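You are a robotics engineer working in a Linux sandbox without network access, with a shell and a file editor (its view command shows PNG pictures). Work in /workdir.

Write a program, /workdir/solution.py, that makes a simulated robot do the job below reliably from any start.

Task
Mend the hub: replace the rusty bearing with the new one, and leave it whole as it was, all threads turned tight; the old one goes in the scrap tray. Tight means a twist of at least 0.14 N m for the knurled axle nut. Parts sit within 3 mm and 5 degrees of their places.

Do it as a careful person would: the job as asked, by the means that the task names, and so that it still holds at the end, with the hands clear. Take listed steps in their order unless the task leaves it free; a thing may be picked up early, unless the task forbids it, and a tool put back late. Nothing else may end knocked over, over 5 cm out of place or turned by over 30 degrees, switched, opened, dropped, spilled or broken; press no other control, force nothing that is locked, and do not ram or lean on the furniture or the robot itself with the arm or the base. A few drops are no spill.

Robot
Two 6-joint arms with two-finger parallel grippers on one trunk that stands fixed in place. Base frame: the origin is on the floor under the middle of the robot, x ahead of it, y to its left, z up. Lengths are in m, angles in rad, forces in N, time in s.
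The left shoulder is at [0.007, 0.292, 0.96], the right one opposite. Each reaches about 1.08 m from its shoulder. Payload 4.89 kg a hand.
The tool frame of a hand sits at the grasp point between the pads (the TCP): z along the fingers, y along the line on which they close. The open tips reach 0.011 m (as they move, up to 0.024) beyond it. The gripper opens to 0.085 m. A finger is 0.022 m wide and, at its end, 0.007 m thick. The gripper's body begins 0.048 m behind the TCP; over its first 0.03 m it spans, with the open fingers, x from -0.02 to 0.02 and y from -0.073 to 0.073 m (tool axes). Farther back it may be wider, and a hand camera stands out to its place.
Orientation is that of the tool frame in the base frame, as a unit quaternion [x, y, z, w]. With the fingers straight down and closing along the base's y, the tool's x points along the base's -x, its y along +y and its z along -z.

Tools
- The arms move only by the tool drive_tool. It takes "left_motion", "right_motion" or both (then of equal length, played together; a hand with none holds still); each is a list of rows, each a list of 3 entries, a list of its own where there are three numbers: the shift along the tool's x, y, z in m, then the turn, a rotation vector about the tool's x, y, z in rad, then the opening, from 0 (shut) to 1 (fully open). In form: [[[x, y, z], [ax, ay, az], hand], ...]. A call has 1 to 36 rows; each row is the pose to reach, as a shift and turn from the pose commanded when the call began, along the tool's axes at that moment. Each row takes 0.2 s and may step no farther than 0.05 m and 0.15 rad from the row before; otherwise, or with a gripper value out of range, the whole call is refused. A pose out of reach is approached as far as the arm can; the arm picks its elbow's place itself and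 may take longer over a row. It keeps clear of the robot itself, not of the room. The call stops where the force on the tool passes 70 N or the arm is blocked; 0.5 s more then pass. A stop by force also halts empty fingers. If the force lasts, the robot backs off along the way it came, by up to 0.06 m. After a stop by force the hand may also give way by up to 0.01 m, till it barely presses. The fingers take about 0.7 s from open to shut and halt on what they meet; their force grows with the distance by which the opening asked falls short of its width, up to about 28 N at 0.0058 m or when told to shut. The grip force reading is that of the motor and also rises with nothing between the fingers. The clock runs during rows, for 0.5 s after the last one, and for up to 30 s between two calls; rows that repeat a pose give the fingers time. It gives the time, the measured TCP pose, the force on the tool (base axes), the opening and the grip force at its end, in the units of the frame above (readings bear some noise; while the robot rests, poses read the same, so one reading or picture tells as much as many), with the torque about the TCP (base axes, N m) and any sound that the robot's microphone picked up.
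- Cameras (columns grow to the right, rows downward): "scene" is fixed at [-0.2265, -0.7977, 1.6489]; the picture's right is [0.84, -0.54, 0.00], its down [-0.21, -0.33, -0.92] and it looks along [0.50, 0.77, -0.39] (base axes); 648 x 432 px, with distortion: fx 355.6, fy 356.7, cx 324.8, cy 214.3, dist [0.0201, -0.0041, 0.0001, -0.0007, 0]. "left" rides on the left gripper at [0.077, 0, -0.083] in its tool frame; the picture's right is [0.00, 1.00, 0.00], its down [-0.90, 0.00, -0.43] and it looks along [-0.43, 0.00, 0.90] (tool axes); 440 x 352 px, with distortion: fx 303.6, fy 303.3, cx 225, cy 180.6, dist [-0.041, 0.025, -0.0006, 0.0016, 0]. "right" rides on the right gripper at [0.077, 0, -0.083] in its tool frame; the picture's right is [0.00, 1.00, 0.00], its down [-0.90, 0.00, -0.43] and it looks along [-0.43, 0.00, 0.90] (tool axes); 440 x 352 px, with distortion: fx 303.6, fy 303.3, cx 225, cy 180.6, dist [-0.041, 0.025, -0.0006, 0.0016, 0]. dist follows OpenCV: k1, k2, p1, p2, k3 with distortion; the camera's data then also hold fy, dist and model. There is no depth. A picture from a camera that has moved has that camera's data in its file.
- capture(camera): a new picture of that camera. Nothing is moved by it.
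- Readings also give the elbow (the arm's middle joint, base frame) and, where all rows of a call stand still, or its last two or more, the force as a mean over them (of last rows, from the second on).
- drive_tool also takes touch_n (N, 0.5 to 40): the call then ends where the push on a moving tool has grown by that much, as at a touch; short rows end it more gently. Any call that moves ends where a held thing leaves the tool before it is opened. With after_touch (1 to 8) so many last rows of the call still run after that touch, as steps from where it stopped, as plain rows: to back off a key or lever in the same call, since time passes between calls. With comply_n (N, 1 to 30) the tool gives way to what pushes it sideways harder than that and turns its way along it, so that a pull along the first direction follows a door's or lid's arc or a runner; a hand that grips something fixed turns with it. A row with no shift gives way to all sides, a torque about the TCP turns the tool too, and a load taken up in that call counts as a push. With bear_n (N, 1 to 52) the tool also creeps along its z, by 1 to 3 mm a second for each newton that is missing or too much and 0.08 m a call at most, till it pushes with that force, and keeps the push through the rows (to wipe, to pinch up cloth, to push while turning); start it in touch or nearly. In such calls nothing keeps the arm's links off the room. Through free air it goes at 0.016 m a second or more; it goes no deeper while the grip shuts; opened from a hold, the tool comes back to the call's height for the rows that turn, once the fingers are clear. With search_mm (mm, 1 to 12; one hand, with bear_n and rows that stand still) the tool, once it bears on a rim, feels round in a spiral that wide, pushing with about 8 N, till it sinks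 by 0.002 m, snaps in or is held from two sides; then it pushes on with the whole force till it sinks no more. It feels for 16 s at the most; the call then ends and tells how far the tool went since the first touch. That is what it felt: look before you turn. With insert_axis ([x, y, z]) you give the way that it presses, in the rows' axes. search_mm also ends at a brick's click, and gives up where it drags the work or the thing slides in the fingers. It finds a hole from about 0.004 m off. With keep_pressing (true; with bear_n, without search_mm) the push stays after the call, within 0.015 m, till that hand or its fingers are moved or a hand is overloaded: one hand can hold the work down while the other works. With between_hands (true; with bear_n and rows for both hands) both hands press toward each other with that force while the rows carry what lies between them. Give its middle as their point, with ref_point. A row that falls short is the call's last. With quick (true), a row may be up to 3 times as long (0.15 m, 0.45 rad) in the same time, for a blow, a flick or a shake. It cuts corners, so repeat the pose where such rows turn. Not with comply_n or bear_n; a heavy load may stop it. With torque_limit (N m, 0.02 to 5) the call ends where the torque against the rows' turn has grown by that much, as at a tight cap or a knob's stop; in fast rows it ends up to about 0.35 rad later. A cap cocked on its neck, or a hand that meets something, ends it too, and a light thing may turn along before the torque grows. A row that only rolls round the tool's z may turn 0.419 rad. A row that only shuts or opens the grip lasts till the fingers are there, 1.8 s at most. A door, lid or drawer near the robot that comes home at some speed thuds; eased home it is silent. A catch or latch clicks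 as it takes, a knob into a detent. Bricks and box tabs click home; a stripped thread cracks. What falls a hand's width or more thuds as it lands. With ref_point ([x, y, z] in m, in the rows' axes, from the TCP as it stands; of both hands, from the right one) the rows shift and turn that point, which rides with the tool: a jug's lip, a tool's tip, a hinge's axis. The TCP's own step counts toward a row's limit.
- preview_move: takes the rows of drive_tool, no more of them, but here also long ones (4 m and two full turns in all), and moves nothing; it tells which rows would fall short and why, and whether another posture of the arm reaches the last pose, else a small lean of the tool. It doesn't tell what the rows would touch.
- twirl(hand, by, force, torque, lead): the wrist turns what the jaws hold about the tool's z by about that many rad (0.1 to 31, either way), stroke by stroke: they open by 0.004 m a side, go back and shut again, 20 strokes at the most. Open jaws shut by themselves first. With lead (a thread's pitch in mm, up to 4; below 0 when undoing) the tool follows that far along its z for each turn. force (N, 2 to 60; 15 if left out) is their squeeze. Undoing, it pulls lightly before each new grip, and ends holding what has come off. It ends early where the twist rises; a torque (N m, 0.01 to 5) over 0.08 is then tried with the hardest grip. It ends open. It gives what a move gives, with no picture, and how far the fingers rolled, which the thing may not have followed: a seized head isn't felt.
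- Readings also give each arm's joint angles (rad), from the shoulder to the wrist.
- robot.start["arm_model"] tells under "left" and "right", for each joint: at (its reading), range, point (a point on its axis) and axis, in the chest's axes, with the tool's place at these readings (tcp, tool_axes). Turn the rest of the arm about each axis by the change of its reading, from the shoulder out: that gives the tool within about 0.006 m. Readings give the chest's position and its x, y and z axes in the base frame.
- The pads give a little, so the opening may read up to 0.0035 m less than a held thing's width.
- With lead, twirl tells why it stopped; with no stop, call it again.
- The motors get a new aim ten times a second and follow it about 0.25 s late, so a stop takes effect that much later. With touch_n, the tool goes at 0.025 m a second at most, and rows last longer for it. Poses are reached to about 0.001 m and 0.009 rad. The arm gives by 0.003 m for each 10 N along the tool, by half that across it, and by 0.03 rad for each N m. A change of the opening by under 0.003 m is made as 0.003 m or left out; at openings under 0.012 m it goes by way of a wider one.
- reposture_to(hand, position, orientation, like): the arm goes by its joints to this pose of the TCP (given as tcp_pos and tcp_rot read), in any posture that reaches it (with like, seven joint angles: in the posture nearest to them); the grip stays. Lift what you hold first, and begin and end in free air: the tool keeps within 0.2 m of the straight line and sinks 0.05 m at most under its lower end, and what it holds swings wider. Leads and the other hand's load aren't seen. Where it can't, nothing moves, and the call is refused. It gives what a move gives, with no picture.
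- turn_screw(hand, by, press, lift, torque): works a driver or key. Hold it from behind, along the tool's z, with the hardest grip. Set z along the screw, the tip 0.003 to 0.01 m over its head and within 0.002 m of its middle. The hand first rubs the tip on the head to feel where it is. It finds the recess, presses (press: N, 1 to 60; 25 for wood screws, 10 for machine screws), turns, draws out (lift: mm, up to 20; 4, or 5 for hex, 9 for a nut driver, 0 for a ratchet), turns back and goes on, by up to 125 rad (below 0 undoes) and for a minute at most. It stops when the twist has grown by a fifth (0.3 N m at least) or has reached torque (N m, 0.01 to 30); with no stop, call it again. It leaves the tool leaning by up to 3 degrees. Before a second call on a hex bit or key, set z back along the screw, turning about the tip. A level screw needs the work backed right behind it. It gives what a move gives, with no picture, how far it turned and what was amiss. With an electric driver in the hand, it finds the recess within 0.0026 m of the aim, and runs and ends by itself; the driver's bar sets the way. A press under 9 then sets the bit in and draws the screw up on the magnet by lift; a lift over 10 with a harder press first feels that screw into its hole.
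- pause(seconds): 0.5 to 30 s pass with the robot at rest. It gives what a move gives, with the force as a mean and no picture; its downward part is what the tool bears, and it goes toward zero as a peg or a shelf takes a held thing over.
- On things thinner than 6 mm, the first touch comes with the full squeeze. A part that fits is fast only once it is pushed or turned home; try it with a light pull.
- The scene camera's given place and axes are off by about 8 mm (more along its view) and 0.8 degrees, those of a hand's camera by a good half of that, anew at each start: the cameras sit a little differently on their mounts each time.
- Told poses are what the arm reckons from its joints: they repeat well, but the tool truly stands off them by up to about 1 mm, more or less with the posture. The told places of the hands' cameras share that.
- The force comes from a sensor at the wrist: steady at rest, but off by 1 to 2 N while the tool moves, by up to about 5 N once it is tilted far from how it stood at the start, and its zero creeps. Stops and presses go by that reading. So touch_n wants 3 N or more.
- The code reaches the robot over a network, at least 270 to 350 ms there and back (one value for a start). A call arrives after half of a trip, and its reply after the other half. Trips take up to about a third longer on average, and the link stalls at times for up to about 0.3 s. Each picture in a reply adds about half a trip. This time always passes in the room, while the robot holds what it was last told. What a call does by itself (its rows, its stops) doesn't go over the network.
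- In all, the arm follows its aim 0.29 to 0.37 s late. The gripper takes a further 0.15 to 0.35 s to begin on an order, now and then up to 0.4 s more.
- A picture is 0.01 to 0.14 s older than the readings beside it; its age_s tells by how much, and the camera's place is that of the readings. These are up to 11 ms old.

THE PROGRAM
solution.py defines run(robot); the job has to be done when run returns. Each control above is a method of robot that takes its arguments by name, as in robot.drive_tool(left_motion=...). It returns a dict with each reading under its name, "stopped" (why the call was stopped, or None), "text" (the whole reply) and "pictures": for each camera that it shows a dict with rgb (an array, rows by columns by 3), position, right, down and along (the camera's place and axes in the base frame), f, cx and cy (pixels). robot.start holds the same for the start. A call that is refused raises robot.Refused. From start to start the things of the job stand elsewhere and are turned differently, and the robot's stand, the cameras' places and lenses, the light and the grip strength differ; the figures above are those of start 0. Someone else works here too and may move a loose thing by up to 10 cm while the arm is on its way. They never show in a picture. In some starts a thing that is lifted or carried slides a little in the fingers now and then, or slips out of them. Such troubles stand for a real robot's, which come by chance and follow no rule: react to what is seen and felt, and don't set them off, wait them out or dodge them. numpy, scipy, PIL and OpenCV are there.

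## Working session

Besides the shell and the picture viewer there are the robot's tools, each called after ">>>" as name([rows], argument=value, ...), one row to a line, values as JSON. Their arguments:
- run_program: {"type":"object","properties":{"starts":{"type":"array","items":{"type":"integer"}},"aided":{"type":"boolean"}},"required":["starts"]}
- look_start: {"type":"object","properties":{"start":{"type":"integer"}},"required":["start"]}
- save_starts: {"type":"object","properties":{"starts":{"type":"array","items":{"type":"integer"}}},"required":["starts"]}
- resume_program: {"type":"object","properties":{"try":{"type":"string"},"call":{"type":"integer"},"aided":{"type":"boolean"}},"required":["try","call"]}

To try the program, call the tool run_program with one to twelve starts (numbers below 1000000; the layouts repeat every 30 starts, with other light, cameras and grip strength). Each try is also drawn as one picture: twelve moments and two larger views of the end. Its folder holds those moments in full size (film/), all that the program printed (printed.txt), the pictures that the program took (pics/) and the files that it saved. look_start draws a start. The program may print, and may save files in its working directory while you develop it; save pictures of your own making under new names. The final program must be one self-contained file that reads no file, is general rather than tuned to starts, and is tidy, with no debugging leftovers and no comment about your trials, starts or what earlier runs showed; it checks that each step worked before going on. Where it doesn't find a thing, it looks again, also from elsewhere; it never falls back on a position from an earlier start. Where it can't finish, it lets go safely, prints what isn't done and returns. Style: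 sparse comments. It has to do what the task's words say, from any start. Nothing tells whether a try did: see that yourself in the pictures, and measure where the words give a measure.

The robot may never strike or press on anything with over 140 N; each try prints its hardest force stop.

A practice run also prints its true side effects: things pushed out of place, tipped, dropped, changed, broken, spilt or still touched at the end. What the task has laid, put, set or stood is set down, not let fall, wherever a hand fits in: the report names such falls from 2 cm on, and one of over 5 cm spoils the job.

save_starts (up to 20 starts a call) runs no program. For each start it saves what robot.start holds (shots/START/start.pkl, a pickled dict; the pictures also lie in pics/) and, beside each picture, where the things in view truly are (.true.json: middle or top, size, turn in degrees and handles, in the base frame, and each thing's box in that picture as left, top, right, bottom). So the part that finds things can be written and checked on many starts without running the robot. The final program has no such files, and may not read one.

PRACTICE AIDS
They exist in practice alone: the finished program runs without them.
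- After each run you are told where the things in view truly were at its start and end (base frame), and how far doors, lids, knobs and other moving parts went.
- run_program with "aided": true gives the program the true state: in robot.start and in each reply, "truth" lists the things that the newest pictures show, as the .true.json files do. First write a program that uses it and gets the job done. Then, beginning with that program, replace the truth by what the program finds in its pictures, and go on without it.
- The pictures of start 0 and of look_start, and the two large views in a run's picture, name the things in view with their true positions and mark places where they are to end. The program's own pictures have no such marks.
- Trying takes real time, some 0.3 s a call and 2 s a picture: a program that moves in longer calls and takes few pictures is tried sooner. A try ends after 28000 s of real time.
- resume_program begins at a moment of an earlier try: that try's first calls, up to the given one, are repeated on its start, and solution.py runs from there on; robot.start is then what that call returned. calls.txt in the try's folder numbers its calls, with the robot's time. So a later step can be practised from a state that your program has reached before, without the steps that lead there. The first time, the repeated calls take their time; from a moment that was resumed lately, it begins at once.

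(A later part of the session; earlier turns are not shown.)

```bash
cd /workdir; cat src/c_hand.py; sed -n 1,330p src/d_job.py
```

```text
# ---------------------------------------------------------------- arms

DOWN = np.diag([-1.0, 1.0, -1.0])
FULL_OPENING = 0.085
CREEP = 0.0012   # m a row, where a touch is expected
# Camera, its bracket and the gripper's base as balls (x, y, z, radius) in the tool frame.
WRIST_BALLS = np.array([(0.08, 0, -0.092, 0.028), (0.045, 0, -0.11, 0.025), (0, 0, -0.11, 0.042)])
LINK_RADIUS = 0.06


def pointing(yaw, pitch=0.0):
    """Tool axes with the fingers down and leaning toward the heading; the camera is behind."""
    return spin(Z * yaw) @ spin(-Y * pitch) @ DOWN


def filled(boxes):
    grids = [np.meshgrid(*[np.linspace(a, b, int((b - a) / 0.007) + 2) for a, b in np.reshape(solid, (3, 2))])
             for solid in boxes]
    return np.vstack([np.stack(grid, -1).reshape(-1, 3) for grid in grids])


class Hand:
    """One arm. Its rows count from the pose last commanded, so that is kept in `aim` and `aim_rot`."""

    def __init__(self, robot, side):
        self.robot, self.side = robot, side
        model = {key: np.array(value) for key, value in robot.start['arm_model'][side].items()}
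        chest, chest_axes = np.array(robot.start['chest position']), np.array(robot.start['chest axes'])
        self.home, self.limits = model['at'], model['range']
        self.pivots, self.hinges = chest + model['point'] @ chest_axes, model['axis'] @ chest_axes
        self.home_tcp, self.home_rot = chest + model['tcp'] @ chest_axes, (model['tool_axes'] @ chest_axes).T
        self.roll_sign = np.sign(self.hinges[-1] @ self.home_rot[:, 2])
        self.rest_at = self.pivots[0] * [0, 1.2, 1] + [0.38, 0, 0.24]
        self.mount, self.calibrated = np.zeros(6), False
        self.load = None   # the held body, in the tool frame
        self.read(robot.start)
        self.aim, self.aim_rot, self.opening = self.tcp, self.rot, FULL_OPENING
        self.clear_z = self.tcp[2] - 0.03   # over this, nothing is in the way

    def read(self, reply):
        self.tcp, quaternion, self.force, self.torque, self.width, self.joints = (
            np.array(reply[f'{self.side}_{key}'])
            for key in ('tcp_pos', 'tcp_rot', 'ft_force', 'ft_torque', 'gripper_width', 'joint angles'))
        self.rot = Rotation.from_quat(quaternion).as_matrix()

    def held(self):
        return Body(self.load.shape, self.tcp + self.rot @ self.load.foot, self.rot @ self.load.rot)

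    def look(self):
        picture = self.robot.capture(camera=self.side)['pictures'][self.side]
        return View(picture, self.tcp, self.width, self.mount)

    def solve(self, tcp, rot):
        """Joint angles and the joints' places for a pose, or None if it is out of reach."""
        joints = self.home.copy()
        roll = self.home_rot.T @ rot
        joints[-1] += self.roll_sign * np.arctan2(roll[1, 0] - roll[0, 1], roll[0, 0] + roll[1, 1])
        for _ in range(30):
            turn, shift, pivots, hinges = np.eye(3), np.zeros(3), np.zeros((7, 3)), np.zeros((7, 3))
            for k, angle in enumerate(joints - self.home):
                pivots[k], hinges[k] = turn @ self.pivots[k] + shift, turn @ self.hinges[k]
                step = spin(hinges[k] * angle)
                turn, shift = step @ turn, step @ (shift - pivots[k]) + pivots[k]
            at = turn @ self.home_tcp + shift
            error = np.append(tcp - at, 0.3 * rotvec(rot @ (turn @ self.home_rot).T))
            if np.linalg.norm(error) < 0.001:
                joints[-1] = (joints[-1] + np.pi) % (2 * np.pi) - np.pi
                room = np.minimum(joints - self.limits[:, 0], self.limits[:, 1] - joints)
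                return (joints, pivots) if np.all(room[self.limits[:, 1] > 0] > 0.25) else None
            rates = np.vstack([np.cross(hinges, at - pivots).T, 0.3 * hinges.T])
            change = rates.T @ np.linalg.solve(rates @ rates.T + 1e-4 * np.eye(6), error)
            joints += change * min(1, 0.4 / np.abs(change).max())
        return None

    def clearances(self, tcp, rot, opening, bodies, top):
        """Least gaps of the fingers and of the rest of the arm, coming down to a pose from above."""
        solved = self.solve(tcp, rot)
        if solved is None or self.solve(tcp * FLAT + Z * max(self.crossing(rot), tcp[2]), rot) is None:
            return -1, -1
        boxes = gripper(opening).boxes
        fingers, palm = (filled(part) @ rot.T + tcp for part in (boxes[:4], boxes[4:]))
        links = np.vstack([np.linspace(a, b, 7) for a, b in zip(solved[1][3:], solved[1][4:])])
        rest = np.vstack([palm, WRIST_BALLS[:, :3] @ rot.T + tcp, links])
        radii = np.concatenate([np.zeros(len(palm)), WRIST_BALLS[:, 3], np.full(len(links), LINK_RADIUS)])
        lifts = Z * np.array([0, 0.015, 0.04, 0.08])[:, None, None]
        return (min(fingers[:, 2].min() - top + 0.002, *(b.distance(fingers + lifts).min() for b in bodies)),
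                min((rest[:, 2] - radii).min() - top, *((b.distance(rest + lifts) - radii).min() for b in bodies)))

    def crossing(self, rot):
        """The height of the TCP at which the hand and its load pass over everything."""
        hang = 0.026
        if self.load:
            ends = self.load.foot + np.outer((0, self.load.shape.height), self.load.rot[:, 2])
            for r in (rot, self.aim_rot):
                rim = self.load.shape.radius * np.linalg.norm((r @ self.load.rot)[:2, 2])
                hang = max(hang, rim - (ends @ r.T)[:, 2].min())
        return self.clear_z + hang

    def row(self, tcp, rot, share=1.0):
        shift, turn = self.aim_rot.T @ (tcp - self.aim), rotvec(self.aim_rot.T @ rot)
        return [(shift * share).tolist(), (turn * share).tolist(), min(1.0, float(self.opening) / FULL_OPENING)]

    def drive(self, rows, **options):
        reply = self.robot.drive_tool(**{f'{self.side}_motion': rows}, **options)
        self.read(reply)
        self.aim, self.aim_rot = self.tcp, self.rot
        stop = reply['stopped'] or ''
        if self.load and self.opening == 0 and ('left the tool' in stop or self.width < self.load.shape.width - 0.005):
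            raise Mishap(f'the {self.load.shape.name} slipped')
        return stop

    def move(self, tcp=None, rot=None, opening=None, step=0.04, hold=0, **options):
        """Move straight to a pose; return whether a touch that was asked for ended the move."""
        tcp, rot = self.aim if tcp is None else tcp, self.aim_rot if rot is None else rot
        self.opening = self.opening if opening is None else opening
        shift, turn, _ = self.row(tcp, rot)
        count = int(max(np.linalg.norm(shift) / step, np.linalg.norm(turn) / 0.13)) + 1
        if count + hold > 36:
            part = self.aim + (tcp - self.aim) * 30 / count, self.aim_rot @ spin(np.array(turn) * 30 / count)
            return self.move(*part, step=step, **options) or self.move(tcp, rot, step=step, hold=hold, **options)
        start, way = self.aim, tcp - self.aim
        stop = self.drive([self.row(tcp, rot, min(k / count, 1)) for k in range(1, count + hold + 1)], **options)
        if 'as much as was asked' in stop:
            self.aim, self.aim_rot = start + unit(way) * (unit(way) @ (self.tcp - start)), rot
            return True
        miss, length = np.linalg.norm([self.tcp - tcp, way], axis=1)
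        if stop:
            raise Mishap(stop)
        if miss > 0.003 + 0.02 * length + 0.0003 * np.linalg.norm(self.force):
            raise Short('the arm fell short')
        self.aim_rot = rot
        if miss > 0.002 and length > 0.08:
            return self.move(tcp, step=step, **options)
        self.aim = tcp
        return False

    def trim(self, tcp):
        """Move to a place close by, and work off what the joints' friction leaves."""
        rot = self.aim_rot
        point = self.load.foot if self.load else Z * 0.02
        self.move(tcp)
        for _ in range(4):
            error = tcp + rot @ point - (self.tcp + self.rot @ point)
            if apart(error, 0) < 0.0004:
                break
            self.move(self.aim + 0.7 * error)

    def go(self, tcp, rot, opening=None):
        """Rise clear, cross over and come down to a pose; gently with a load."""
        height, step = self.crossing(rot), 0.007 if self.load else 0.04
        over = tcp * FLAT + Z * max(height, tcp[2])
        if self.aim[2] < height - 0.002:
            self.move(self.aim * FLAT + Z * height, step=min(step, 0.02))
        solved = self.solve(tcp, rot)
        roll = (solved[0][-1] - self.joints[-1]) * self.roll_sign if solved else 0
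        if abs(roll) > 2.2:
            self.move((self.aim + over) / 2, self.aim_rot @ spin(Z * roll / 2), step=step)
        self.move(over, rot, opening, step)
        if tcp[2] < height and self.move(tcp, step=0.005, touch_n=7):
            raise Mishap('something is in the way')

    def reaches(self, tcp, rot):
        rows = [self.row(tcp * FLAT + Z * max(self.crossing(rot), tcp[2]), rot), self.row(tcp, rot)]
        text = self.robot.preview_move(**{f'{self.side}_motion': rows})['text']
        return 'fall short' not in text

    def search(self):
        """Press the load down and feel round till it sinks onto the axle."""
        still = [self.row(self.aim, self.aim_rot)] * 3
        self.drive(still, bear_n=8, search_mm=5, insert_axis=(-self.aim_rot[2]).tolist())

    def twirl(self, **options):
        reply = self.robot.twirl(hand=self.side, **options)
        self.read(reply)
        self.aim, self.aim_rot = self.tcp, self.rot
        self.opening = 0 if self.width < NUT.width + 0.002 else self.width
        return reply['text']

    def rest(self):
        self.go(self.rest_at, DOWN, FULL_OPENING)


# ---------------------------------------------------------------- finding things

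CELL = 0.002
CLOSE, WIDE = 0.2, 0.33   # heights of the TCP over the top for a look
LOOKOUTS = [((-0.03, 0), 0), ((0.08, 0.14), 0), ((0.06, -0.15), 0), ((-0.1, 0.15), 0), ((-0.1, -0.15), 0),
            ((0.2, 0.22), 0), ((0.05, 0), -1.3), ((0.05, 0), 1.3), ((-0.05, 0.15), -1.3), ((-0.05, -0.15), 1.3)]
GOOD, FAIR = 0.55, 0.3


class Bench:
    """What is known of the things on the top, and the looks that keep it true."""

    def __init__(self, robot):
        self.right, self.left = Hand(robot, 'right'), Hand(robot, 'left')
        self.hand = self.right
        self.at = {}
        self.wary = False   # something went wrong, so the next part is looked at from all round

    @property
    def hub(self):
        return self.at[VISE].foot

    @property
    def top(self):
        return self.hub[2]

    def on_axle(self, body):
        return bool(body.shape.seat) and apart(body.middle, self.hub) < 0.005 and not body.grounded

    def seated(self, body):
        off = abs(body.foot[2] - self.top - body.shape.seat)
        return self.on_axle(body) and off < (0.0025 if body.shape == NUT else 0.004)

    def in_tray(self, body):
        tray = self.at.get(TRAY)
        return bool(tray) and np.all(np.abs((body.middle - tray.middle) @ tray.rot) < (0.034, 0.042, 0.012))

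    def stack(self):
        return [self.at[VISE], self.at[AXLE], *(body for body in self.at.values() if self.on_axle(body))]

    def others(self, shape=None):
        absent = (shape, self.hand.load and self.hand.load.shape)
        return [replace(body, shape=TRAY_WALLS) if body.shape == TRAY else body
                for body in self.at.values() if body.shape not in absent]

    def overlook(self, point, height, yaw=0.0, pitch=0.0, side=0.0):
        """Take a picture of a point, leaning toward it if it is too far; None if out of reach."""
        hand = self.hand
        outward = unit((point - hand.pivots[0]) * FLAT)
        for lean in (0, 0.2, 0.4, 0.56):
            rot = spin(np.cross(outward, Z) * lean) @ pointing(yaw, pitch)
            eye, ray = rot @ (CAMERA_AT + Y * side), rot @ (Z - 0.36 * X)
            tcp = point - eye - ray * (point[2] - eye[2] - self.top - height) / ray[2]
            if ray[2] < -0.5 and min(hand.clearances(tcp, rot, FULL_OPENING, self.others(), self.top)) > 0.01:
                with suppress(Short):
                    hand.go(tcp, rot, None if hand.load else FULL_OPENING)
                return hand.look()
        return None

    def find_hub(self):
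        """Find the whole hub from high up, at whatever height it stands."""
        hand, chest = self.hand, self.hand.pivots[0, 2]
        for x, y in ((0.55, -0.15), (0.68, -0.15), (0.5, 0.1), (0.5, -0.4), (0.42, -0.15)):
            hand.go(np.array([x, y, chest + 0.28]), DOWN)
            view, found = hand.look(), []
            for z in chest - np.array([0.01, 0.06, 0.11, 0.16, 0.21]):
                for point, yaw in product(view.blobs('blue', z + 0.02, (), (0.003, 0.02)), (0, 0.8, 1.6, 2.4)):
                    group = [Body(s, point + Z * (s.seat - 0.02), spin(Z * yaw)) for s in (VISE, AXLE, SHELL, COVER, NUT)]
                    share = fit([view], group, (), (0.02, 0.02, 0.03), (0, 0, 0.3), reaches=(16, 10, 6, 4, 2))
                    found.append((share * colour_match([view], group[2], group[3:]), group))
            score, group = max(found, key=lambda f: f[0], default=(0, None))
            if score > 0.45:
                self.at = {body.shape: body for body in group}
                return view
        raise Failure('the hub was not found')

    def calibrate(self, views=(), height_known=True):
        """Find how the hand's camera sits on its mount, from views of the vise all round."""
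        views = list(views)
        for height, yaw, pitch in ((0.22, 0, 0), (0.19, 1.4, 0), (0.19, -1.4, 0), (0.2, 0, 0.45), (0.19, 0, 0)):
            views += filter(None, [self.overlook(self.hub + Z * 0.09, height, yaw, pitch)])
        self.fit_camera(views, 0 if height_known else 0.01)
        return views

    def fit_camera(self, views, rise):
        group = self.stack()
        share = fit(views, group, [b for b in self.others() if b not in group], (0.01, 0.01, rise), (0, 0, 0.05),
                    camera=True, reaches=(20, 12, 8, 4, 2, 2))
        if share < 0.5:
            raise Mishap('the pictures of the hub do not agree')
        self.hand.calibrated = True

    def map_top(self):
        """Map the bare part of the top, and from it the foot of the leaflet behind."""
        xs, ys = np.arange(-0.26, 0.32, CELL), np.arange(-0.36, 0.36, CELL)
        self.grid = self.hub + np.stack(np.meshgrid(xs, ys, 0, indexing='ij'), -1)[:, :, 0]
        around = np.abs(apart(self.grid, self.hub) - 0.095) < 0.015
        bare = np.zeros_like(around)
        for offset, yaw in LOOKOUTS[:3]:
            view = self.overlook(self.hub + (*offset, 0), WIDE, yaw)
            if view:
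                plain = cv2.erode(view.plain(self.grid).astype(np.uint8), np.ones((3, 3)))
                labels = cv2.connectedComponents(plain, connectivity=4)[1]
                bare |= labels == 1 + np.argmax(np.bincount(labels[around], minlength=2)[1:])
        if not bare.any():
            raise Mishap('no bare place was seen')
        self.room = cv2.distanceTransform(np.pad(bare, 1).astype(np.uint8), cv2.DIST_L2, 5)[1:-1, 1:-1] * CELL
        self.bounds = self.grid[bare].min(0) - 0.02, self.grid[bare].max(0) + (0.06, 0.03, 0)
        back = xs[len(xs) - 1 - np.argmax(bare[::-1], 0)]
        foot = np.median(back[(ys > -0.12) & (ys < 0.05)]) + 0.003
        end = ys[(ys > 0) & (back > foot + 0.02)].min(initial=ys[-1])
        self.at[LEAFLET] = Body(LEAFLET, self.hub + (foot, end, 0), spin(Y * LEAFLET_LEAN))

    def candidates(self, view, shape):
        """Places on the top where the thing's colour shows."""
        colour = 'dark' if shape == NUT else shape.colour
        hiding = [body for body in self.at.values() if body.shape != shape and (
            body.shape == LEAFLET or colour in ('black', 'dark') or colour == 'yellow' and body.shape in (TRAY, AXLE))]
        face = 1.3e-4 if shape == NUT else 2 * shape.radius * max(shape.height, 1.4 * shape.radius)
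        points = view.blobs(colour, self.top + min(shape.height / 2, 0.02), hiding, (0.08 * face, 3 * face))
        if shape == NUT:
            points += view.blobs('knurled', self.top + 0.01, hiding, (5e-4, 25e-4))
        points = [p for p in points if np.all((p > self.bounds[0])[:2] & (p < self.bounds[1])[:2])]
        last = self.at.get(shape, self.at[VISE]).foot
        return sorted(points, key=lambda p: apart(p, last))[:4]

    def resting(self, shape, point, rot):
        """The thing standing or lying on the top, with its middle over a point."""
        upright = rot[2, 2] > 0.5
        middle = point * FLAT + Z * (self.top + (shape.height / 2 if upright else shape.radius))
        body = Body(shape, middle - rot[:, 2] * shape.height / 2, rot, upright)
        body.foot[2] += TRAY_FLOOR * (shape != TRAY and self.in_tray(body))
        return body

    def judge(self, views, body):
        """Fit a guess to the views, within the freedom that its support leaves, and score it."""
        shape, others, doubt = body.shape, self.others(body.shape), 0
        if shape == VISE:
            riders = [replace(b, foot=body.foot + (b.foot - self.hub), rot=body.rot) for b in self.stack()[1:]]
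            others = [b for b in others if b not in self.stack()] + riders
        if shape.boxes:
            share = fit(views, [body], others, (0.01, 0.01, 0), (0, 0, 0.2))
        elif self.on_axle(body):
            body.foot, body.rot = self.hub * FLAT + Z * body.foot[2], np.eye(3)
            share = fit(views, [body], others, (0, 0, 0.003), reaches=(5, 3, 2))
        elif body.grounded or abs(body.rot[2, 2]) < 1e-6:
            share = fit(views, [body], others, (0.008, 0.008, 0), (0, 0, 0 if body.grounded else 0.2))
            doubt = 0.25 * (body.gap(others) < -0.002)
        else:
            share = fit(views, [body], others, 0.008, 0.15)
            doubt = 0.1 + 0.4 * (body.gap(others) > 0.005)   # it needs something to lean on
        in_sight = np.mean(np.concatenate([view.shows(body.rims(view.eye)[0][0], others) for view in views]))
        return share * (min(1, colour_match(views, body, others) / 0.45) * min(1, in_sight / 0.45)) ** 2 - doubt

    def recognise(self, views, shape, askew=False):
        """The thing as the views show it, or None: where expected, else standing elsewhere, or also askew."""
        expected = [replace(self.at[shape])] if shape in self.at else []
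        if shape.seat and views[0].shows(self.hub + Z * shape.seat):
            rises = np.arange(0, 0.017, 0.002) if shape == NUT else (0,)
            expected += [Body(shape, self.hub + Z * (shape.seat + rise), np.eye(3)) for rise in rises]
        seen = [(view, point) for view in views for point in self.candidates(view, shape)]
        standing = [self.resting(shape, point, spin(Z * yaw))
                    for (_, point), yaw in product(seen, (0, 0.8, 1.6, 2.4) if shape.boxes else (0,))]
        best, found = FAIR, None
        for guesses in (expected, standing, self.odd_guesses(seen, shape) if askew else ()):
            for guess in guesses:
                score = self.judge(views, guess)
                unlikely = shape.seat and not guess.grounded and (askew or self.wary)
                if score > max(best, GOOD if unlikely else 0):
                    best, found = score, guess
            if best > (0.9 if shape.boxes else GOOD) and not askew:
                break
        return way_up(views, found) if askew and found and not self.on_axle(found) else found

    def odd_guesses(self, seen, shape):
        """The part on its side or leaning, wherever two views' rays to its colour meet."""
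        middles = []
        for (first, a), (second, b) in combinations(seen, 2):
            rays = np.stack([a - first.eye, second.eye - b], -1)
            along = np.linalg.lstsq(rays, second.eye - first.eye, rcond=None)[0]
            middle = first.eye + rays[:, 0] * along[0]
            meet = np.linalg.norm(middle - second.eye + rays[:, 1] * along[1]) < 0.008
            if meet and -0.01 < middle[2] - self.top < 0.1 and all(np.linalg.norm(middle - m) > 0.01 for m in middles):
                middles.append(middle)
        for middle in middles[:4]:
            for turn in circle(12)[:6] * np.pi / 2:
                yield self.resting(shape, middle, spin(turn))
            for turn in (np.zeros(3), *circle(6) * 0.55, *circle(8) * 1.1):
                yield Body(shape, middle - spin(turn)[:, 2] * shape.height / 2, spin(turn))

    def inspect(self, shape, point, yaw=0.0):
        """Look closely for the thing near a point, and from all round unless it is as it was left."""
        was = self.at.get(shape)
        for sides in ((), (-1.3, 0, 1.3)):
            at_hub = apart(point, self.hub) < 0.06
            stands = [(yaw, 0, 0.035), (yaw, 0.45 * at_hub, -0.035), *((side, 0.45, 0) for side in sides)]
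            views = list(filter(None, [self.overlook(point, CLOSE, *stand) for stand in stands]))
            if len(views) < 2:
                return None
            if at_hub and shape != VISE:
                self.note(self.recognise(views, VISE) or self.locate(VISE))
            body = self.recognise(views, shape, askew=bool(sides and shape.seat))
            places = [body.middle] if body else [p for view in views for p in self.candidates(view, shape)]
            if not places or sides and not body:
                return None
            if body and shape.boxes and apart(body.middle, point) < 0.03 or body and self.on_axle(body):
                break
            if body and was and was.grounded and apart(body.foot, was.foot) < 0.005 and not self.wary:
                break
            point = min(places, key=lambda place: apart(place, point))
        self.note(body)
        for other in list(self.at.values()):
            if other.grounded and other.shape not in (shape, VISE) and not self.still_there(views[0], other):
                self.note(self.recognise(views, other.shape) or other)
        return body

    def still_there(self, view, body):
        """False only if the place is in plain sight and the thing is not in it."""
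        others = self.others(body.shape)
        seen = view.shows(body.rims(view.eye)[-1][0], others)
        return seen.sum() < max(0.8 * len(seen), 20) or colour_match([view], body, others) > 0.15

    def note(self, body):
        if body.shape == VISE:
            if apart(body.foot, self.hub) < 0.0013:
                return
            for rider in self.stack()[1:]:
                rider.foot = rider.foot + body.foot - self.hub
            self.at[AXLE].rot = body.rot
        self.at[body.shape] = body

    def locate(self, shape):
        """Find a thing: where it last was, or else from further and further places."""
        body, tried = shape in self.at and self.inspect(shape, self.at[shape].middle), []
        for offset, yaw in LOOKOUTS:
            view = not body and self.overlook(self.hub + (*offset, 0), WIDE, yaw)
            for point in self.candidates(view, shape) if view else ():
                if not body and sum(apart(point, p) < 0.025 for p in tried) < 2:
                    tried.append(point)
                    body = self.inspect(shape, point, yaw)
        if not body:
            raise Failure(f'the {shape.name} was not found')
        return body


# ---------------------------------------------------------------- the job

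SLANT = 0.56   # a bearing is held aslant, or the palm would meet the axle before it is seated
ACROSS = np.pi / 2
ANY_PITCH = (0, SLANT / 2, SLANT, 0.8, ACROSS)
PLAY = 0.014   # how much wider than a part the fingers open
TWIST = 0.2    # N m that the nut must bear without turning
TRIES = 14


class Job(Bench):
    laid = run_down = tight = False

    def survey(self):
        self.left.rest()
        views = self.calibrate([self.find_hub()], height_known=False)
        self.map_top()
        rise = self.feel_top() - self.top
        for body in self.at.values():
            body.foot = body.foot + Z * rise
        self.fit_camera(views, 0)
        self.right.clear_z = self.left.clear_z = self.top + AXLE.height + 0.012
        self.locate(TRAY)
        self.locate(NEW)
        for shape in (RUSTY, SPACER):
            self.at[shape] = Body(shape, self.hub + Z * shape.seat, np.eye(3))

    def feel_top(self):
        hand, spot = self.hand, next(self.free_spots())
        hand.go(spot + Z * (tip_reach(0) + 0.01), DOWN, 0)
        if not hand.move(hand.aim - Z * 0.02, step=CREEP, touch_n=4):
            raise Mishap('the top was not felt where it was seen')
        return hand.tcp[2] - tip_reach(0)

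    def free_spots(self):
        """Bare places near the hub, the best first; a slanted hand needs room in front of things."""
        points, room = self.grid[::5, ::5] * FLAT + Z * self.top, self.room[::5, ::5]
        things = [body for body in self.others() if body.shape != LEAFLET]
        room = np.min([room, *(body.distance(points) for body in things)], axis=0)
        spacing = np.min([apart((points - body.middle) * (0.45, 1, 0), 0) for body in things], axis=0)
        worth = np.minimum(room, 0.065) + np.minimum(spacing, 0.085) - 0.15 * apart(points, self.hub)
        worth[(room < 0.035) | (points[..., 0] > self.hub[0] + 0.03)] = -1
        while worth.max() > -1:
            spot = points[np.unravel_index(worth.argmax(), worth.shape)]
            worth[apart(points, spot) < 0.035] = -1
            yield spot
        raise Failure('there is no free place on the top')

    def best_pose(self, hand, poses, shape, play=PLAY, part=()):
        """Of poses (extra cost, tcp, rot) the most upright one in which the fingers can open and shut, or None."""
        ranked = sorted(((extra + np.arccos(-rot[2, 2].clip(-1, 1)) + 0.3 * np.linalg.norm(rotvec(rot @ DOWN)), tcp, rot)
                         for extra, tcp, rot in poses), key=lambda pose: pose[0])
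        clear, others = [], self.others(shape)
        for cost, tcp, rot in ranked:
            if rot[2, 2] > -0.5 or len(clear) > 3 and cost > sorted(c[0] for c in clear)[3]:
                continue
            fingers, rest = hand.clearances(tcp, rot, shape.width + play, [*others, *part], self.top)
            if fingers > 0.0005 and rest > 0.004 and min(hand.clearances(tcp, rot, shape.width, others, self.top)) > 0:
                clear.append((cost + 150 * max(0, 0.004 - fingers) + 50 * max(0, 0.02 - rest), tcp, rot))
        for _, tcp, rot in sorted(clear, key=lambda pose: pose[0])[:6]:
            if hand is not self.hand or hand.reaches(tcp, rot):
                return tcp, rot
        return None

    def grip_for(self, hand, body, pitches):
        """The TCP, axes and opening with which to take a part by its sides, or None."""
        shape, poses = body.shape, []
        for end in (body, body.turned_over()):
            level = end.tilt < 0.1
            for pitch, heading, flip, inset in product(pitches, circle(24), (0, 1), (0, 0.004)):
                if flip and (level or not pitch) or inset and level or SLANT < pitch < ACROSS and not (flip or level):
                    continue
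                if shape == SHELL and end is not body and pitch < SLANT:
                    continue
                rot = end.rot @ pointing(np.arctan2(heading[1], heading[0]), pitch)
                lead = np.interp(pitch, (0, SLANT, 0.8, ACROSS), (0.011, 0.003, 0.003, -0.008)) + inset
                corner = end.foot + end.rot @ (Z * (shape.height - shape.depth + inset / 2) - heading * lead)
                detour = pitch == ACROSS or shape == SHELL and end is not body
                poses.append((pitch / 2 + 50 * inset + 2 * detour, corner - rot @ (0.011, 0, tip_reach(shape.width)),
                              rot @ spin(Z * np.pi * flip)))
        for play in (PLAY, PLAY / 2):
            pose = self.best_pose(hand, poses, shape, play, [body])
            if pose:
```

```bash
cd /workdir; sed -n 331,670p src/d_job.py
```

```text
                return (*pose, shape.width + play)
        return None

    def pose_for(self, place):
        """The pose in which the held part stands at a place, or None; if it can't be stood, it lies there."""
        hand, yaws = self.hand, np.arange(24) * np.pi / 12
        load, axis = hand.load, hand.load.rot[:, 2]
        if axis[2] < -0.5:
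            poses = [(0, place - rot @ load.foot, rot) for rot in (spin(Z * yaw) @ load.rot.T for yaw in yaws)]
        else:
            poses = [(3 * max(0, rot[0] @ axis), place + Z * load.shape.radius - rot @ load.middle, rot)
                     for rot in (pointing(yaw, np.arctan(-axis[2] / (axis[0] + 1e-9))) for yaw in yaws)]
        return self.best_pose(hand, poses, load.shape)

    def use(self, hand):
        if hand is not self.hand:
            self.hand.rest()
            self.hand = hand
        if not hand.calibrated:
            self.calibrate()

    def reach_round(self, body, pitches=(0,)):
        """Bring the open fingers round a part."""
        hand, shape = self.hand, body.shape
        grip = self.grip_for(hand, body, pitches)
        if grip is None:
            raise Failure(f'there is no way to grip the {shape.name}')
        tcp, rot, opening = grip
        hand.go(tcp + Z * 0.04, rot, opening)
        if body.grounded:
            view, near, others = hand.look(), replace(body), self.others(shape)
            fit([view], [near], others, (0.005, 0.005, 0))
            if colour_match([view], near, others) < 0.25 or apart(near.foot, body.foot) > 0.004:
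                raise Mishap(f'the {shape.name} has been moved')
            tcp, body.foot = tcp + (near.foot - body.foot) / 2, (near.foot + body.foot) / 2
        if hand.move(tcp + Z * 0.004, step=0.003, touch_n=6):
            raise Mishap(f'something is in the way of the {shape.name}')
        hand.trim(tcp)

    def hold(self, body):
        hand = self.hand
        middle = hand.rot.T @ (body.middle - hand.tcp) * (1, 0, 1)
        rot = hand.aim_rot.T @ body.rot
        hand.load = Body(body.shape, middle - rot[:, 2] * body.shape.height / 2, rot)
        if rot[2, 2] > 0 and body.shape != SHELL:
            hand.load = hand.load.turned_over()
        del self.at[body.shape]

    def take(self, body, pitches):
        self.reach_round(body, pitches)
        self.hand.move(opening=0)
        if not -0.003 < self.hand.width - body.shape.width < 0.0015:
            raise Mishap(f'the {body.shape.name} was missed')
        on_axle = self.on_axle(body)
        self.hold(body)
        if on_axle:
            self.lift_off()

    def lift_off(self):
        hand = self.hand
        if hand.move(hand.aim * FLAT + Z * hand.crossing(hand.aim_rot), step=0.003, touch_n=9):
            self.let_go()
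            raise Mishap('the part sticks on the axle')

    def let_go(self):
        hand = self.hand
        body, hand.load = hand.held(), None
        self.at[body.shape] = body
        hand.move(opening=body.shape.width + PLAY)

    def sits_true(self):
        """Look at the held part. If it has slid or tipped in the fingers, note how it sits now."""
        hand = self.hand
        view, was, body = hand.look(), hand.held(), hand.held()
        fit([view], [body], (), (0.003, 0.001, 0.003), (0, 0.1, 0), frame=hand.rot)
        slid, tipped = np.linalg.norm([body.middle - was.middle, body.rot[:, 2] - was.rot[:, 2]], axis=1)
        if colour_match([view], body, ()) < 0.2:
            return False
        if slid < 0.0045 and tipped < (0.16 if body.shape == NUT else 0.08):
            return True
        hand.load = Body(body.shape, hand.rot.T @ (body.foot - hand.tcp), hand.rot.T @ body.rot)
        return False

    def set_down(self, spot, tray=None):
        """Stand the held part on a spot, by touch; False if the spot will not do."""
        hand, shape = self.hand, self.hand.load.shape
        for _ in range(2):
            pose = self.pose_for(spot)
            if pose is None:
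                return False
            hand.go(pose[0] + Z * 0.05, pose[1])
            if self.sits_true():
                break
        if tray and not self.unmoved(tray):
            return False
        if not hand.move(pose[0] + Z * 0.012, step=0.004, touch_n=4):
            hand.move(pose[0] - Z * 0.012, step=CREEP, touch_n=4)
        early = hand.tcp[2] - pose[0][2]
        if not -0.011 < early < shape.depth:
            return False
        self.let_go()
        if self.at[shape].tilt < 0.5:
            self.at[shape] = Body(shape, spot, np.eye(3), True)
        return True

    def put_aside(self):
        shape = self.hand.load.shape
        for spot in self.free_spots():
            if shape == NEW and not self.grip_for(self.right, Body(NEW, spot, np.eye(3)), (SLANT,)):
                continue
            if self.set_down(spot):
                return

    def take_anyhow(self, body):
        """Take a part with whichever hand can."""
        shape = body.shape
        if self.on_axle(body):
            return self.take(body, (SLANT,) if shape in (RUSTY, NEW) else (0,))
        if not self.grip_for(self.hand, body, ANY_PITCH):
            if body.gap(self.others(shape)) < 0.015 and self.draw_clear(body):
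                raise Mishap(f'the {shape.name} lay too close to something')
            self.use(self.left)
            body = self.locate(shape)
        return self.take(body, ANY_PITCH)

    def draw_clear(self, body):
        """Draw a part away from its neighbours under the shut finger tips; False if they can't reach it."""
        hand, others = self.hand, self.others(body.shape)
        shifted = [replace(body, foot=body.foot + 0.025 * way) for way in circle(12)]
        way = max(shifted, key=lambda b: b.gap(others) - 0.2 * apart(b.foot, self.hub)).foot - body.foot
        over = body.middle * FLAT + Z * (body.rings()[:, 2].max() + 0.004) - 0.15 * way
        rots = [pointing(k * np.pi / 6, pitch) for k, pitch in product(range(12), (0, 0.4))]
        poses = [(0, over + Z * 0.011 * abs(rot[2, 0]) - rot[:, 2] * tip_reach(0), rot) for rot in rots]
        pose = self.best_pose(hand, poses, replace(body.shape, width=0), 0)
        if pose:
            hand.go(pose[0] + Z * 0.005, pose[1], 0)
            if hand.move(pose[0] - Z * 0.012, step=CREEP, touch_n=3):
                hand.move(hand.aim + way, step=0.002, touch_n=12)
            hand.move(hand.aim + Z * 0.03)
        return bool(pose)

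    def park(self, body):
        if body.shape == NUT and self.on_axle(body):
            self.unscrew(body)
        else:
            self.take_anyhow(body)
        if self.hand.load:
            self.put_aside()

    def unscrew(self, nut):
        """Give the nut some turns, and hold it if it comes off."""
        hand = self.hand
        self.reach_round(nut)
        if nut.foot[2] > self.top + NUT.seat + 0.01:
            start, opening = hand.aim, hand.opening
            hand.move(opening=0)
            if not hand.move(start + Z * 0.012, step=CREEP, touch_n=5):
                return self.hold(replace(nut, foot=nut.foot + Z * 0.012))
            hand.move(start, opening=opening)
        hand.twirl(by=-25, force=30, lead=-PITCH_MM)
        if hand.opening == 0:
            self.hold(replace(nut, foot=hand.tcp - Z * (tip_reach(NUT.width) + 0.003)))
            self.lift_off()

    def scrap(self, body):
        self.locate(TRAY)
        self.laid = False
        self.take_anyhow(body)
        for _ in range(3):
            tray = self.at[TRAY]
            self.laid = self.set_down(tray.foot + Z * TRAY_FLOOR, tray)
            if self.laid:
                return
            self.locate(TRAY)
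        raise Mishap('the tray was not reached')

    def unmoved(self, body):
        view, now, others = self.hand.look(), replace(body), [*self.others(body.shape), self.hand.held()]
        fit([view], [now], others, (0.005, 0.005, 0))
        return colour_match([view], now, others) > 0.3 and apart(now.foot, body.foot) < 0.005

    def bring_to_axle(self, body):
        """Take a part and hold it just over the axle; False if it first had to be laid ready."""
        hand, shape = self.hand, body.shape
        pitches = (SLANT,) if shape == NEW else (0,)
        if not body.grounded or not self.grip_for(hand, body, pitches):
            self.park(body)
            return False
        self.take(body, pitches)
        pose = self.pose_for(self.hub + Z * shape.seat)
        if pose is None:
            raise Mishap('the way to the axle is not clear')
        over = pose[0] + Z * (AXLE.height - shape.seat + 0.005)
        hand.go(over + Z * 0.007, pose[1])
        if not self.sits_true():
            raise Mishap(f'the {shape.name} has shifted in the fingers')
        if not self.unmoved(self.at[VISE]):
            raise Mishap('the vise has been moved')
        hand.trim(over)
        return True

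    def slide_down(self, goal):
        """Lower the held part over the axle till its foot rests at about that height."""
        hand, rot, stuck = self.hand, self.hand.aim_rot, 0
        while stuck < 3:
            foot = hand.held().foot
            start = hand.aim + hand.aim_rot @ hand.load.foot
            hand.move(start * FLAT + Z * (goal - 0.005) - rot @ hand.load.foot, rot, step=CREEP, touch_n=5)
            if hand.held().foot[2] < goal + 0.0055:
                return
            hand.search()
            stuck += hand.held().foot[2] > foot[2] - 0.008
        raise Mishap(f'the {hand.load.shape.name} does not go onto the axle')

    def mount(self, body):
        if self.bring_to_axle(body):
            self.slide_down(self.top + body.shape.seat)
            self.let_go()

    def screw_on(self, nut):
        """Take the nut one stage further: onto the axle, down its thread, or tight."""
        hand = self.hand
        was_down, self.run_down = self.run_down, False
        if not self.on_axle(nut):
            if not self.bring_to_axle(nut):
                return
            self.slide_down(self.top + NUT.seat + 0.008)
            hand.search()
            self.at[NUT], hand.load = hand.held(), None
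        elif was_down and not self.seated(nut):
            return self.until(NUT, lambda body: body.grounded, self.park)
        else:
            self.reach_round(nut)
        if was_down:
            self.tight = self.bears_twist()
        else:
            text = hand.twirl(by=25, force=20, lead=PITCH_MM, torque=0.26)
            self.run_down = 'twist' in text or self.seated(nut)
        hand.move(opening=NUT.width + PLAY)

    def bears_twist(self):
        """Turn the nut on by small steps till the wrist, at rest, feels the twist wanted."""
        hand, strong = self.hand, 0
        hand.move(hold=3)
        idle = hand.torque[2]
        hand.move(opening=0)
        for _ in range(50):
            hand.move(rot=hand.aim_rot @ spin(Z * 0.01), hold=2)
            strong += hand.torque[2] - idle > TWIST
            if strong == 2:
                return True
        return False

    def recover(self):
        """Get the hand empty and clear, setting down what it still holds."""
        hand = self.hand
        for _ in range(3):
            try:
                if hand.load and abs(hand.width - hand.load.shape.width) < 0.005:
                    self.put_aside()
                elif hand.load:
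                    body, hand.load = hand.held(), None
                    self.at[body.shape] = self.resting(body.shape, body.middle, np.eye(3))
                hand.move(opening=max(hand.width + 0.005, 0.046))
                hand.move(hand.aim * FLAT + Z * max(hand.aim[2], hand.crossing(hand.aim_rot)), step=0.02)
                return
            except Mishap as trouble:
                print(f'Setback: {trouble}.')
        raise Failure('the hand could not be freed')

    def attempt(self, step):
        try:
            step()
            return True
        except (Mishap, self.hand.robot.Refused) as trouble:
            print(f'Setback: {trouble}.')
            self.recover()
            return False

    def until(self, shape, there, act):
        """Look for a part and act on it, till a look shows it where it belongs."""
        def step():
            nonlocal done
            self.use(self.right)
            body = self.locate(shape)
            done = there(body)
            if not done:
                act(body)

        done = False
        for _ in range(TRIES):
            self.wary = not self.attempt(step)
            if done:
                return
        raise Failure(f'the {shape.name} could not be brought to its place')

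    def do(self, to_do):
        if not any(self.attempt(self.survey) for _ in range(3)):
            raise Failure('the hub could not be measured')
        while to_do:
            self.until(*to_do[0][1:])
            to_do.pop(0)

    def steps(self):
        def parked(body):
            return body.grounded

        def scrapped(body):
            return self.in_tray(body) and (self.laid or not self.grip_for(self.right, body, ANY_PITCH))

        def tight(body):
            return self.tight and self.seated(body)

        return [*((f'take off the {s.name}', s, parked, self.park) for s in (NUT, COVER, SHELL, SPACER)),
                ('take off the rusty bearing', RUSTY, scrapped, self.scrap),
                *((f'fit the {s.name}', s, self.seated, self.mount) for s in (NEW, SPACER, SHELL, COVER)),
                ('tighten the axle nut', NUT, tight, self.screw_on),
                ('leave the rusty bearing in the scrap tray', RUSTY, scrapped, self.scrap)]


def run(robot):
    job = Job(robot)
    to_do = job.steps()
    try:
        job.do(to_do)
        print('The hub is mended.')
    except Failure as reason:
        print(f'Stopped, as {reason}. Not done:', '; '.join(step[0] for step in to_do) + '.')
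    try:
        if job.hand.load:
            job.recover()
        job.hand.rest()
    except (Mishap, Failure, robot.Refused) as reason:
        print(f'The hand could not be put away: {reason}.')
```

```bash
cd /workdir; for f in trace drops quiet replay off2; do echo "--- $f"; cat dev/$f.py; done; cat dev/lg.sh; ls runs
```

```text
--- trace


# ================================================================ DEV TRACE
import pickle as _pk, time as _tm, traceback as _tb, builtins as _bi
np.set_printoptions(precision=4, suppress=True, linewidth=200)
_LOG = open('log.txt', 'w')
_S = dict(t=0.0, depth=0, shots=[], truth={}, job=None, hooks=[])
def _log(*a): _bi.print('%6.1f' % _S['t'], '  ' * _S['depth'], *a, file=_LOG, flush=True)
def print(*a):
    _bi.print('[%.0f]' % _S['t'], *a); _log('PRINT', *a)
_TN = {'axle nut': 'knurled axle nut'}
def _fmt(a):
    if isinstance(a, Body):
        s = '<%s %s tilt %.2f%s' % (a.shape.name, a.foot, a.tilt, ' G' if a.grounded else '')
        t = _S['truth'].get(_TN.get(a.shape.name, a.shape.name))
        if t is not None and a.shape.seat: s += ' err_mm %s' % np.round((a.middle - t) * 1000, 1)
        return s + '>'
    if isinstance(a, Shape): return a.name
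    if isinstance(a, View): return 'view'
    if isinstance(a, Hand): return a.side
    if isinstance(a, np.ndarray) and a.shape == (3, 3): return 'R(z=%s y=%s)' % (np.round(a[:, 2], 2), np.round(a[:, 1], 2))
    if isinstance(a, (tuple, list)): return '(' + ', '.join(map(_fmt, a[:6])) + ')'
    if callable(a): return 'fn'
    if isinstance(a, float): return '%.4f' % a
    return str(a)
def _wrap(cls, name, quiet=False):
    f = getattr(cls, name)
    def g(self, *a, **k):
        if not quiet: _log(name, *map(_fmt, a), *('%s=%s' % (n, _fmt(v)) for n, v in k.items()))
        _S['depth'] += 1; c = _tm.process_time()
        try: r = f(self, *a, **k)
        except Exception as e:
            _S['depth'] -= 1; _log('!', name, type(e).__name__, e); raise
        _S['depth'] -= 1
        if r is not None or quiet: _log('=', name, _fmt(r), 'cpu %.1f' % (_tm.process_time() - c))
        return r
    setattr(cls, name, g)
class _Proxy:
    def __init__(s, r): s.r, s.start, s.Refused, s.n = r, r.start, r.Refused, 0
    def __getattr__(s, name):
        f = getattr(s.r, name)
        def g(**k):
            r = f(**k); s.n += 1
            if name == 'drive_tool': _S['drive'] = s.n
            _S['t'] = r.get('t', _S['t']) or _S['t']
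            for t in r.get('truth') or []: _S['truth'][t['name']] = np.array(t['centre']) if 'centre' in t else None; _S.setdefault('full', {})[t['name']] = (_S['t'], t)
            side = k.get('hand') or k.get('camera') or ('left' if 'left_motion' in k else 'right')
            if name == 'capture':
                j = _S['job']; h = getattr(j, side)
                _S['shots'].append(dict(tag='%.0f' % _S['t'], pic={**r['pictures'][side], 'rgb': cv2.imencode('.png', r['pictures'][side]['rgb'])[1]}, p=h.tcp, w=h.width, truth=r.get('truth'), side=side,
                                        mount=h.mount.copy(), at=[(b.shape.name, b.foot.copy(), b.rot.copy(), b.grounded) for b in j.at.values()],
                                        load=h.load and (h.load.shape.name, h.load.foot.copy(), h.load.rot.copy())))
                _log('#%d capture' % s.n, len(_S['shots']) - 1)
            elif name == 'preview_move': _log('#%d preview' % s.n, [l for l in r['text'].split('\n') if 'reach' in l or 'short' in l][:2])
            else:
                o = {a: b for a, b in k.items() if 'motion' not in a and a not in ('hand', 'insert_axis')}
                x = [l[:200] for l in r['text'].split('\n') if l and not l.startswith(('left_', 'right_', 'chest', 't:', 'right joints', 'left joints', 'truth'))]
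                if o or r['stopped'] or 'sound' in r['text'] or _S.get('all'):
                    _log('#%d' % s.n, name, o, 'p', r[side + '_tcp_pos'], 'F', r[side + '_ft_force'], 'Tz', r[side + '_ft_torque'][2], 'w', r[side + '_gripper_width'],
                         ' | '.join(x).replace('the force on the tool changed by as much as was asked; the commanded pose now lies on the row', 'TOUCH')[:420])
            return r
        return g
for _n in '''find_hub calibrate map_top inspect locate survey feel_top grip_for pose_for use reach_round take lift_off let_go sits_true set_down put_aside
 park unscrew scrap unmoved bring_to_axle slide_down mount screw_on bears_twist recover until'''.split():
    if hasattr(Job, _n): _wrap(Job, _n)
_j = Job.judge
def _jj(self, views, body):
    r = _j(self, views, body)
    if r > 0.2: _log('= judge %.2f' % r, _fmt(body))
    return r
Job.judge = _jj
_u = Job.until
def _uu(self, shape, *a):
    if shape in (NEW, RUSTY, NUT) and not _S.get('resumed'):
        st = dict(at=[(b.shape.name, b.foot, b.rot, b.grounded) for b in self.at.values()], grid=self.grid, room=self.room, bounds=self.bounds,
                  model={k: self.hand.robot.start[k] for k in ('arm_model', 'chest position', 'chest axes')}, call=_S['drive'],
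                  hands={h.side: {k: getattr(h, k) for k in ('mount', 'calibrated', 'aim', 'aim_rot', 'opening', 'clear_z')} for h in (self.right, self.left)})
        _pk.dump(st, open('state_%d.pkl' % _S['drive'], 'wb')); _log('STATE', shape.name, _S['drive'])
    return _u(self, shape, *a)
Job.until = _uu
_init = Job.__init__
def _i(self, r): _S['job'] = self; _init(self, r)
Job.__init__ = _i
_run = run
def run(robot):
    try: globals().get('_experiment', _run)(_Proxy(robot))
    except Exception: _bi.print(_tb.format_exc()); _log(_tb.format_exc())
    finally:
        [_pk.dump(_S['shots'][k:k + 100], open('shots%02d.pkl' % (k // 100), 'wb')) for k in range(0, len(_S['shots']), 100)]; _bi.print('end t %.0f cpu %.0f pics %d' % (_S['t'], _tm.process_time(), len(_S['shots'])))
--- drops
def _experiment(robot):
    job = Job(robot); hand = job.right
    rng = np.random.default_rng(int(robot.start['right_tcp_pos'][0] * 1e4 + robot.start['pictures']['right']['f'] * 100))
    job.survey(); steps = job.steps(); out = open('drops.txt', 'w'); lost = []
    def true(shape):
        tr = _S['full'].get(_TN.get(shape.name, shape.name))
        return 'true(t%+.0f) %s tilt %s' % (tr[0] - _S['t'], np.round(np.array(tr[1]['centre']) - job.hub, 3), tr[1].get('tilt')) if tr else 'no truth'
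    def trials(shapes, count):
        shapes = list(shapes)
        for k in range(count):
            if not shapes or _S['t'] > 2600: return
            shape = shapes[k % len(shapes)]
            try:
                job.until(shape, lambda b: b.grounded, job.park)
                if not job.attempt(lambda: job.take(job.at[shape], (SLANT,) if shape in (NEW, RUSTY) else (0,))): continue
                mode = rng.choice(['high', 'tip']) if shape == SHELL else rng.choice(['high', 'edge', 'edge'])
                spot = job.at[TRAY].foot if shape == RUSTY else next(job.free_spots())
                way = unit((spot - job.hub) * FLAT)
                if mode == 'high': at = job.hub + way * rng.uniform(0.03, 0.11) + Z * (AXLE.height + 0.012)
                elif mode == 'tip': at = spot + Z * 0.03
                else:
                    u, e = rng.uniform(-1, 1), rng.uniform(0.0, 0.012)
                    at = job.hub + [(-0.045 - e, 0.06 * u, 0), (0.045 * u, 0.06 + e, 0), (0.045 * u, -0.06 - e, 0), (0.045 + e, 0.06 * u, 0)][rng.choice([0, 0, 1, 1, 2, 2, 3])] + Z * rng.uniform(0.04, 0.06)
                pose = job.pose_for(at)
                if pose is None: job.put_aside(); continue
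                if mode == 'tip':
                    hand.go(pose[0] + Z * 0.03, pose[1]); r = spin(Z * rng.uniform(-1.4, 1.4)) @ spin(Y * rng.choice([-0.6, 0.6])) @ DOWN
                    pose = at + Z * 0.02 - r @ hand.load.middle, r
                if not job.attempt(lambda: hand.go(*pose)): continue
            except Failure as e:
                _bi.print('SKIP', shape.name, e, file=out, flush=True); shapes.remove(shape); job.recover(); continue
            v = 0.035 * (mode == 'high'); hand.opening = shape.width + 0.008; hand.load = None
            hand.drive([hand.row(hand.aim + way * v * 0.2 * i, hand.aim_rot) for i in range(1, 5)]); t0 = _S['t']
            job.at[shape] = job.resting(shape, at, np.eye(3)); job.wary = True
            _log('DROP', shape.name, 0.035, 0.1)
            robot.pause(seconds=2); job.recover()
            res = ''
            try:
                b = job.locate(shape); job.wary = False
                res = 'found %s tilt %.0f G%d | %s' % (np.round(b.middle - job.hub, 3), np.degrees(b.tilt), b.grounded, true(shape))
                if not b.grounded or apart(b.middle, job.hub) > 0.2 or job.in_tray(b):
                    job.wary = not job.attempt(lambda: job.park(b)); job.until(shape, lambda b: b.grounded, job.park); res += ' | restood in %.0f s %s' % (_S['t'] - t0, true(shape))
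            except Failure as e:
                res += ' FAIL %s | %s' % (e, true(shape)); shapes.remove(shape); lost.append(shape); job.recover()
                if 'not found' in str(e): job.at.pop(shape, None)
            _bi.print('%5.0f %-14s %s d %.3f' % (t0, shape.name, mode, apart(at, job.hub)), res, file=out, flush=True)
    for s in steps[:2]: job.until(*s[1:])
    trials((NUT, COVER), 6)
    for s in steps[2:4]: job.until(*s[1:])
    job.until(RUSTY, lambda b: b.grounded, job.park)
    trials((NEW, RUSTY, SPACER, SHELL), 12)
    if not lost:
        try: job.do = None; [job.until(*s[1:]) for s in job.steps()[:5]]; [job.until(*s[1:]) for s in steps[5:]]; _bi.print('DONE', file=out, flush=True)
        except Failure as e: _bi.print('JOB FAIL', e, file=out, flush=True)
    job.hand.rest()
--- quiet
def print(*a): _log('PRINT', *a)
--- replay
import pickle, time, sys, glob
sys.path.insert(0, '/workdir/dev')
from shots import sheet, load
for f in ('a_model','b_vision','c_hand','d_job'): exec(open('/workdir/src/%s.py'%f).read())
np.set_printoptions(precision=4, suppress=True, linewidth=170)
SH = {s.name: s for s in (NUT, COVER, SHELL, SPACER, RUSTY, NEW, VISE, AXLE, TRAY, LEAFLET)}
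class R0:
    start = pickle.load(open('/workdir/shots/0/start.pkl', 'rb'))
def job_at(s):
    j = Job(R0())
    j.at = {SH[n]: Body(SH[n], f.copy(), r.copy(), g) for n, f, r, g in s['at']}
    j.hand.load = s['load'] and Body(SH[s['load'][0]], s['load'][1], s['load'][2])
    j.bounds = j.hub + (-0.22, -0.32, 0), j.hub + (0.3, 0.33, 0)
    return j
def view(s): return View(s['pic'], np.array(s['p']), s['w'], s['mount'].copy())
def truth(s, shape):
    for t in s['truth'] or []:
        if t['name'].endswith(shape.name): return np.array(t['centre'])
def draw(v, bodies, others=(), k=3, crop=None, size=60):
    im = np.clip(255 * (v.rgb / 1.6) ** 0.75, 0, 255).astype(np.uint8)
    im = cv2.resize(im, None, fx=k, fy=k, interpolation=cv2.INTER_CUBIC)
    for b in bodies:
        p = np.vstack([r[0] for r in b.rims(v.eye)])
        p = p[v.shows(p, [x for x in (*bodies, *others) if x is not b])]
        for u in v.project(p): cv2.circle(im, tuple(np.round(((u + 0.5) * k - 0.5) * 8).astype(int)), 8, (0, 255, 0), -1, cv2.LINE_AA, 3)
    if crop is not None:
        c = np.clip(v.project(crop).astype(int), size, np.array([440, 352]) - size) * k
        im = im[c[1] - size * k:c[1] + size * k, c[0] - size * k:c[0] + size * k]
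    return im
--- off2
exec(open('/workdir/dev/odd.py').read())
def job_state(f):
    st=pickle.load(open(f,'rb'))
    class R: start={**R0.start,**st['model']}
    j=Job(R()); j.at={SH[n]: Body(SH[n], f.copy(), r.copy(), g) for n, f, r, g in st['at']}
    j.grid,j.room,j.bounds=st['grid'],st['room'],st['bounds']
    for h in (j.right,j.left):
        h.clear_z=st['hands'][h.side]['clear_z']; h.reaches=lambda *a: True
    return j
#!/bin/sh
# lg.sh RUNDIR FROM TO : compact log
awk -v a=${2:-0} -v b=${3:-99999} '$1>=a && $1<=b' $1/log.txt | grep -v "= judge\|capture\|preview\| locate \|  inspect\|  grip_for\|  pose_for\|  use \|  unmoved\|= set_down True\|  sits_true\|= sits_true True\|= unmoved True\|  mount <\|  bring_to_axle\|  screw_on <\|  scrap <\|  unscrew <\|^ *[0-9.]* *! \|  reach_round\|  take <\|  park <\|  let_go\|  lift_off" | sed "s/'s line, as far along as the tool got//; s/stopped in row/row/; s/ (right hand)//; s/ cpu [0-9.]*//; s/drive_tool //; s/   */ /g" | cut -c1-${4:-230}
003_start16
004_start14
005_start14
006_start14
007_start14
008_start14
009_start14
010_start14
010_start15
010_start26
010_start28
011_start14
011_start15
011_start44
011_start45
011_start74
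011_start75
012_start14
012_start15
012_start31
012_start35
012_start45
012_start46
012_start50
012_start56
012_start58
012_start74
013_start74
014_start14
014_start15
014_start31
014_start35
014_start45
014_start46
014_start50
014_start56
014_start58
015_start35
015_start46
016_start14
017_start0
017_start14
018_start32
018_start33
018_start36
018_start37
018_start39
018_start43
018_start56
018_start74
019_start32
019_start38
019_start45
019_start49
019_start54
019_start59
020_start61
020_start63
020_start65
020_start70
020_start76
020_start81
021_start31
021_start40
021_start42
021_start47
021_start53
021_start55
```

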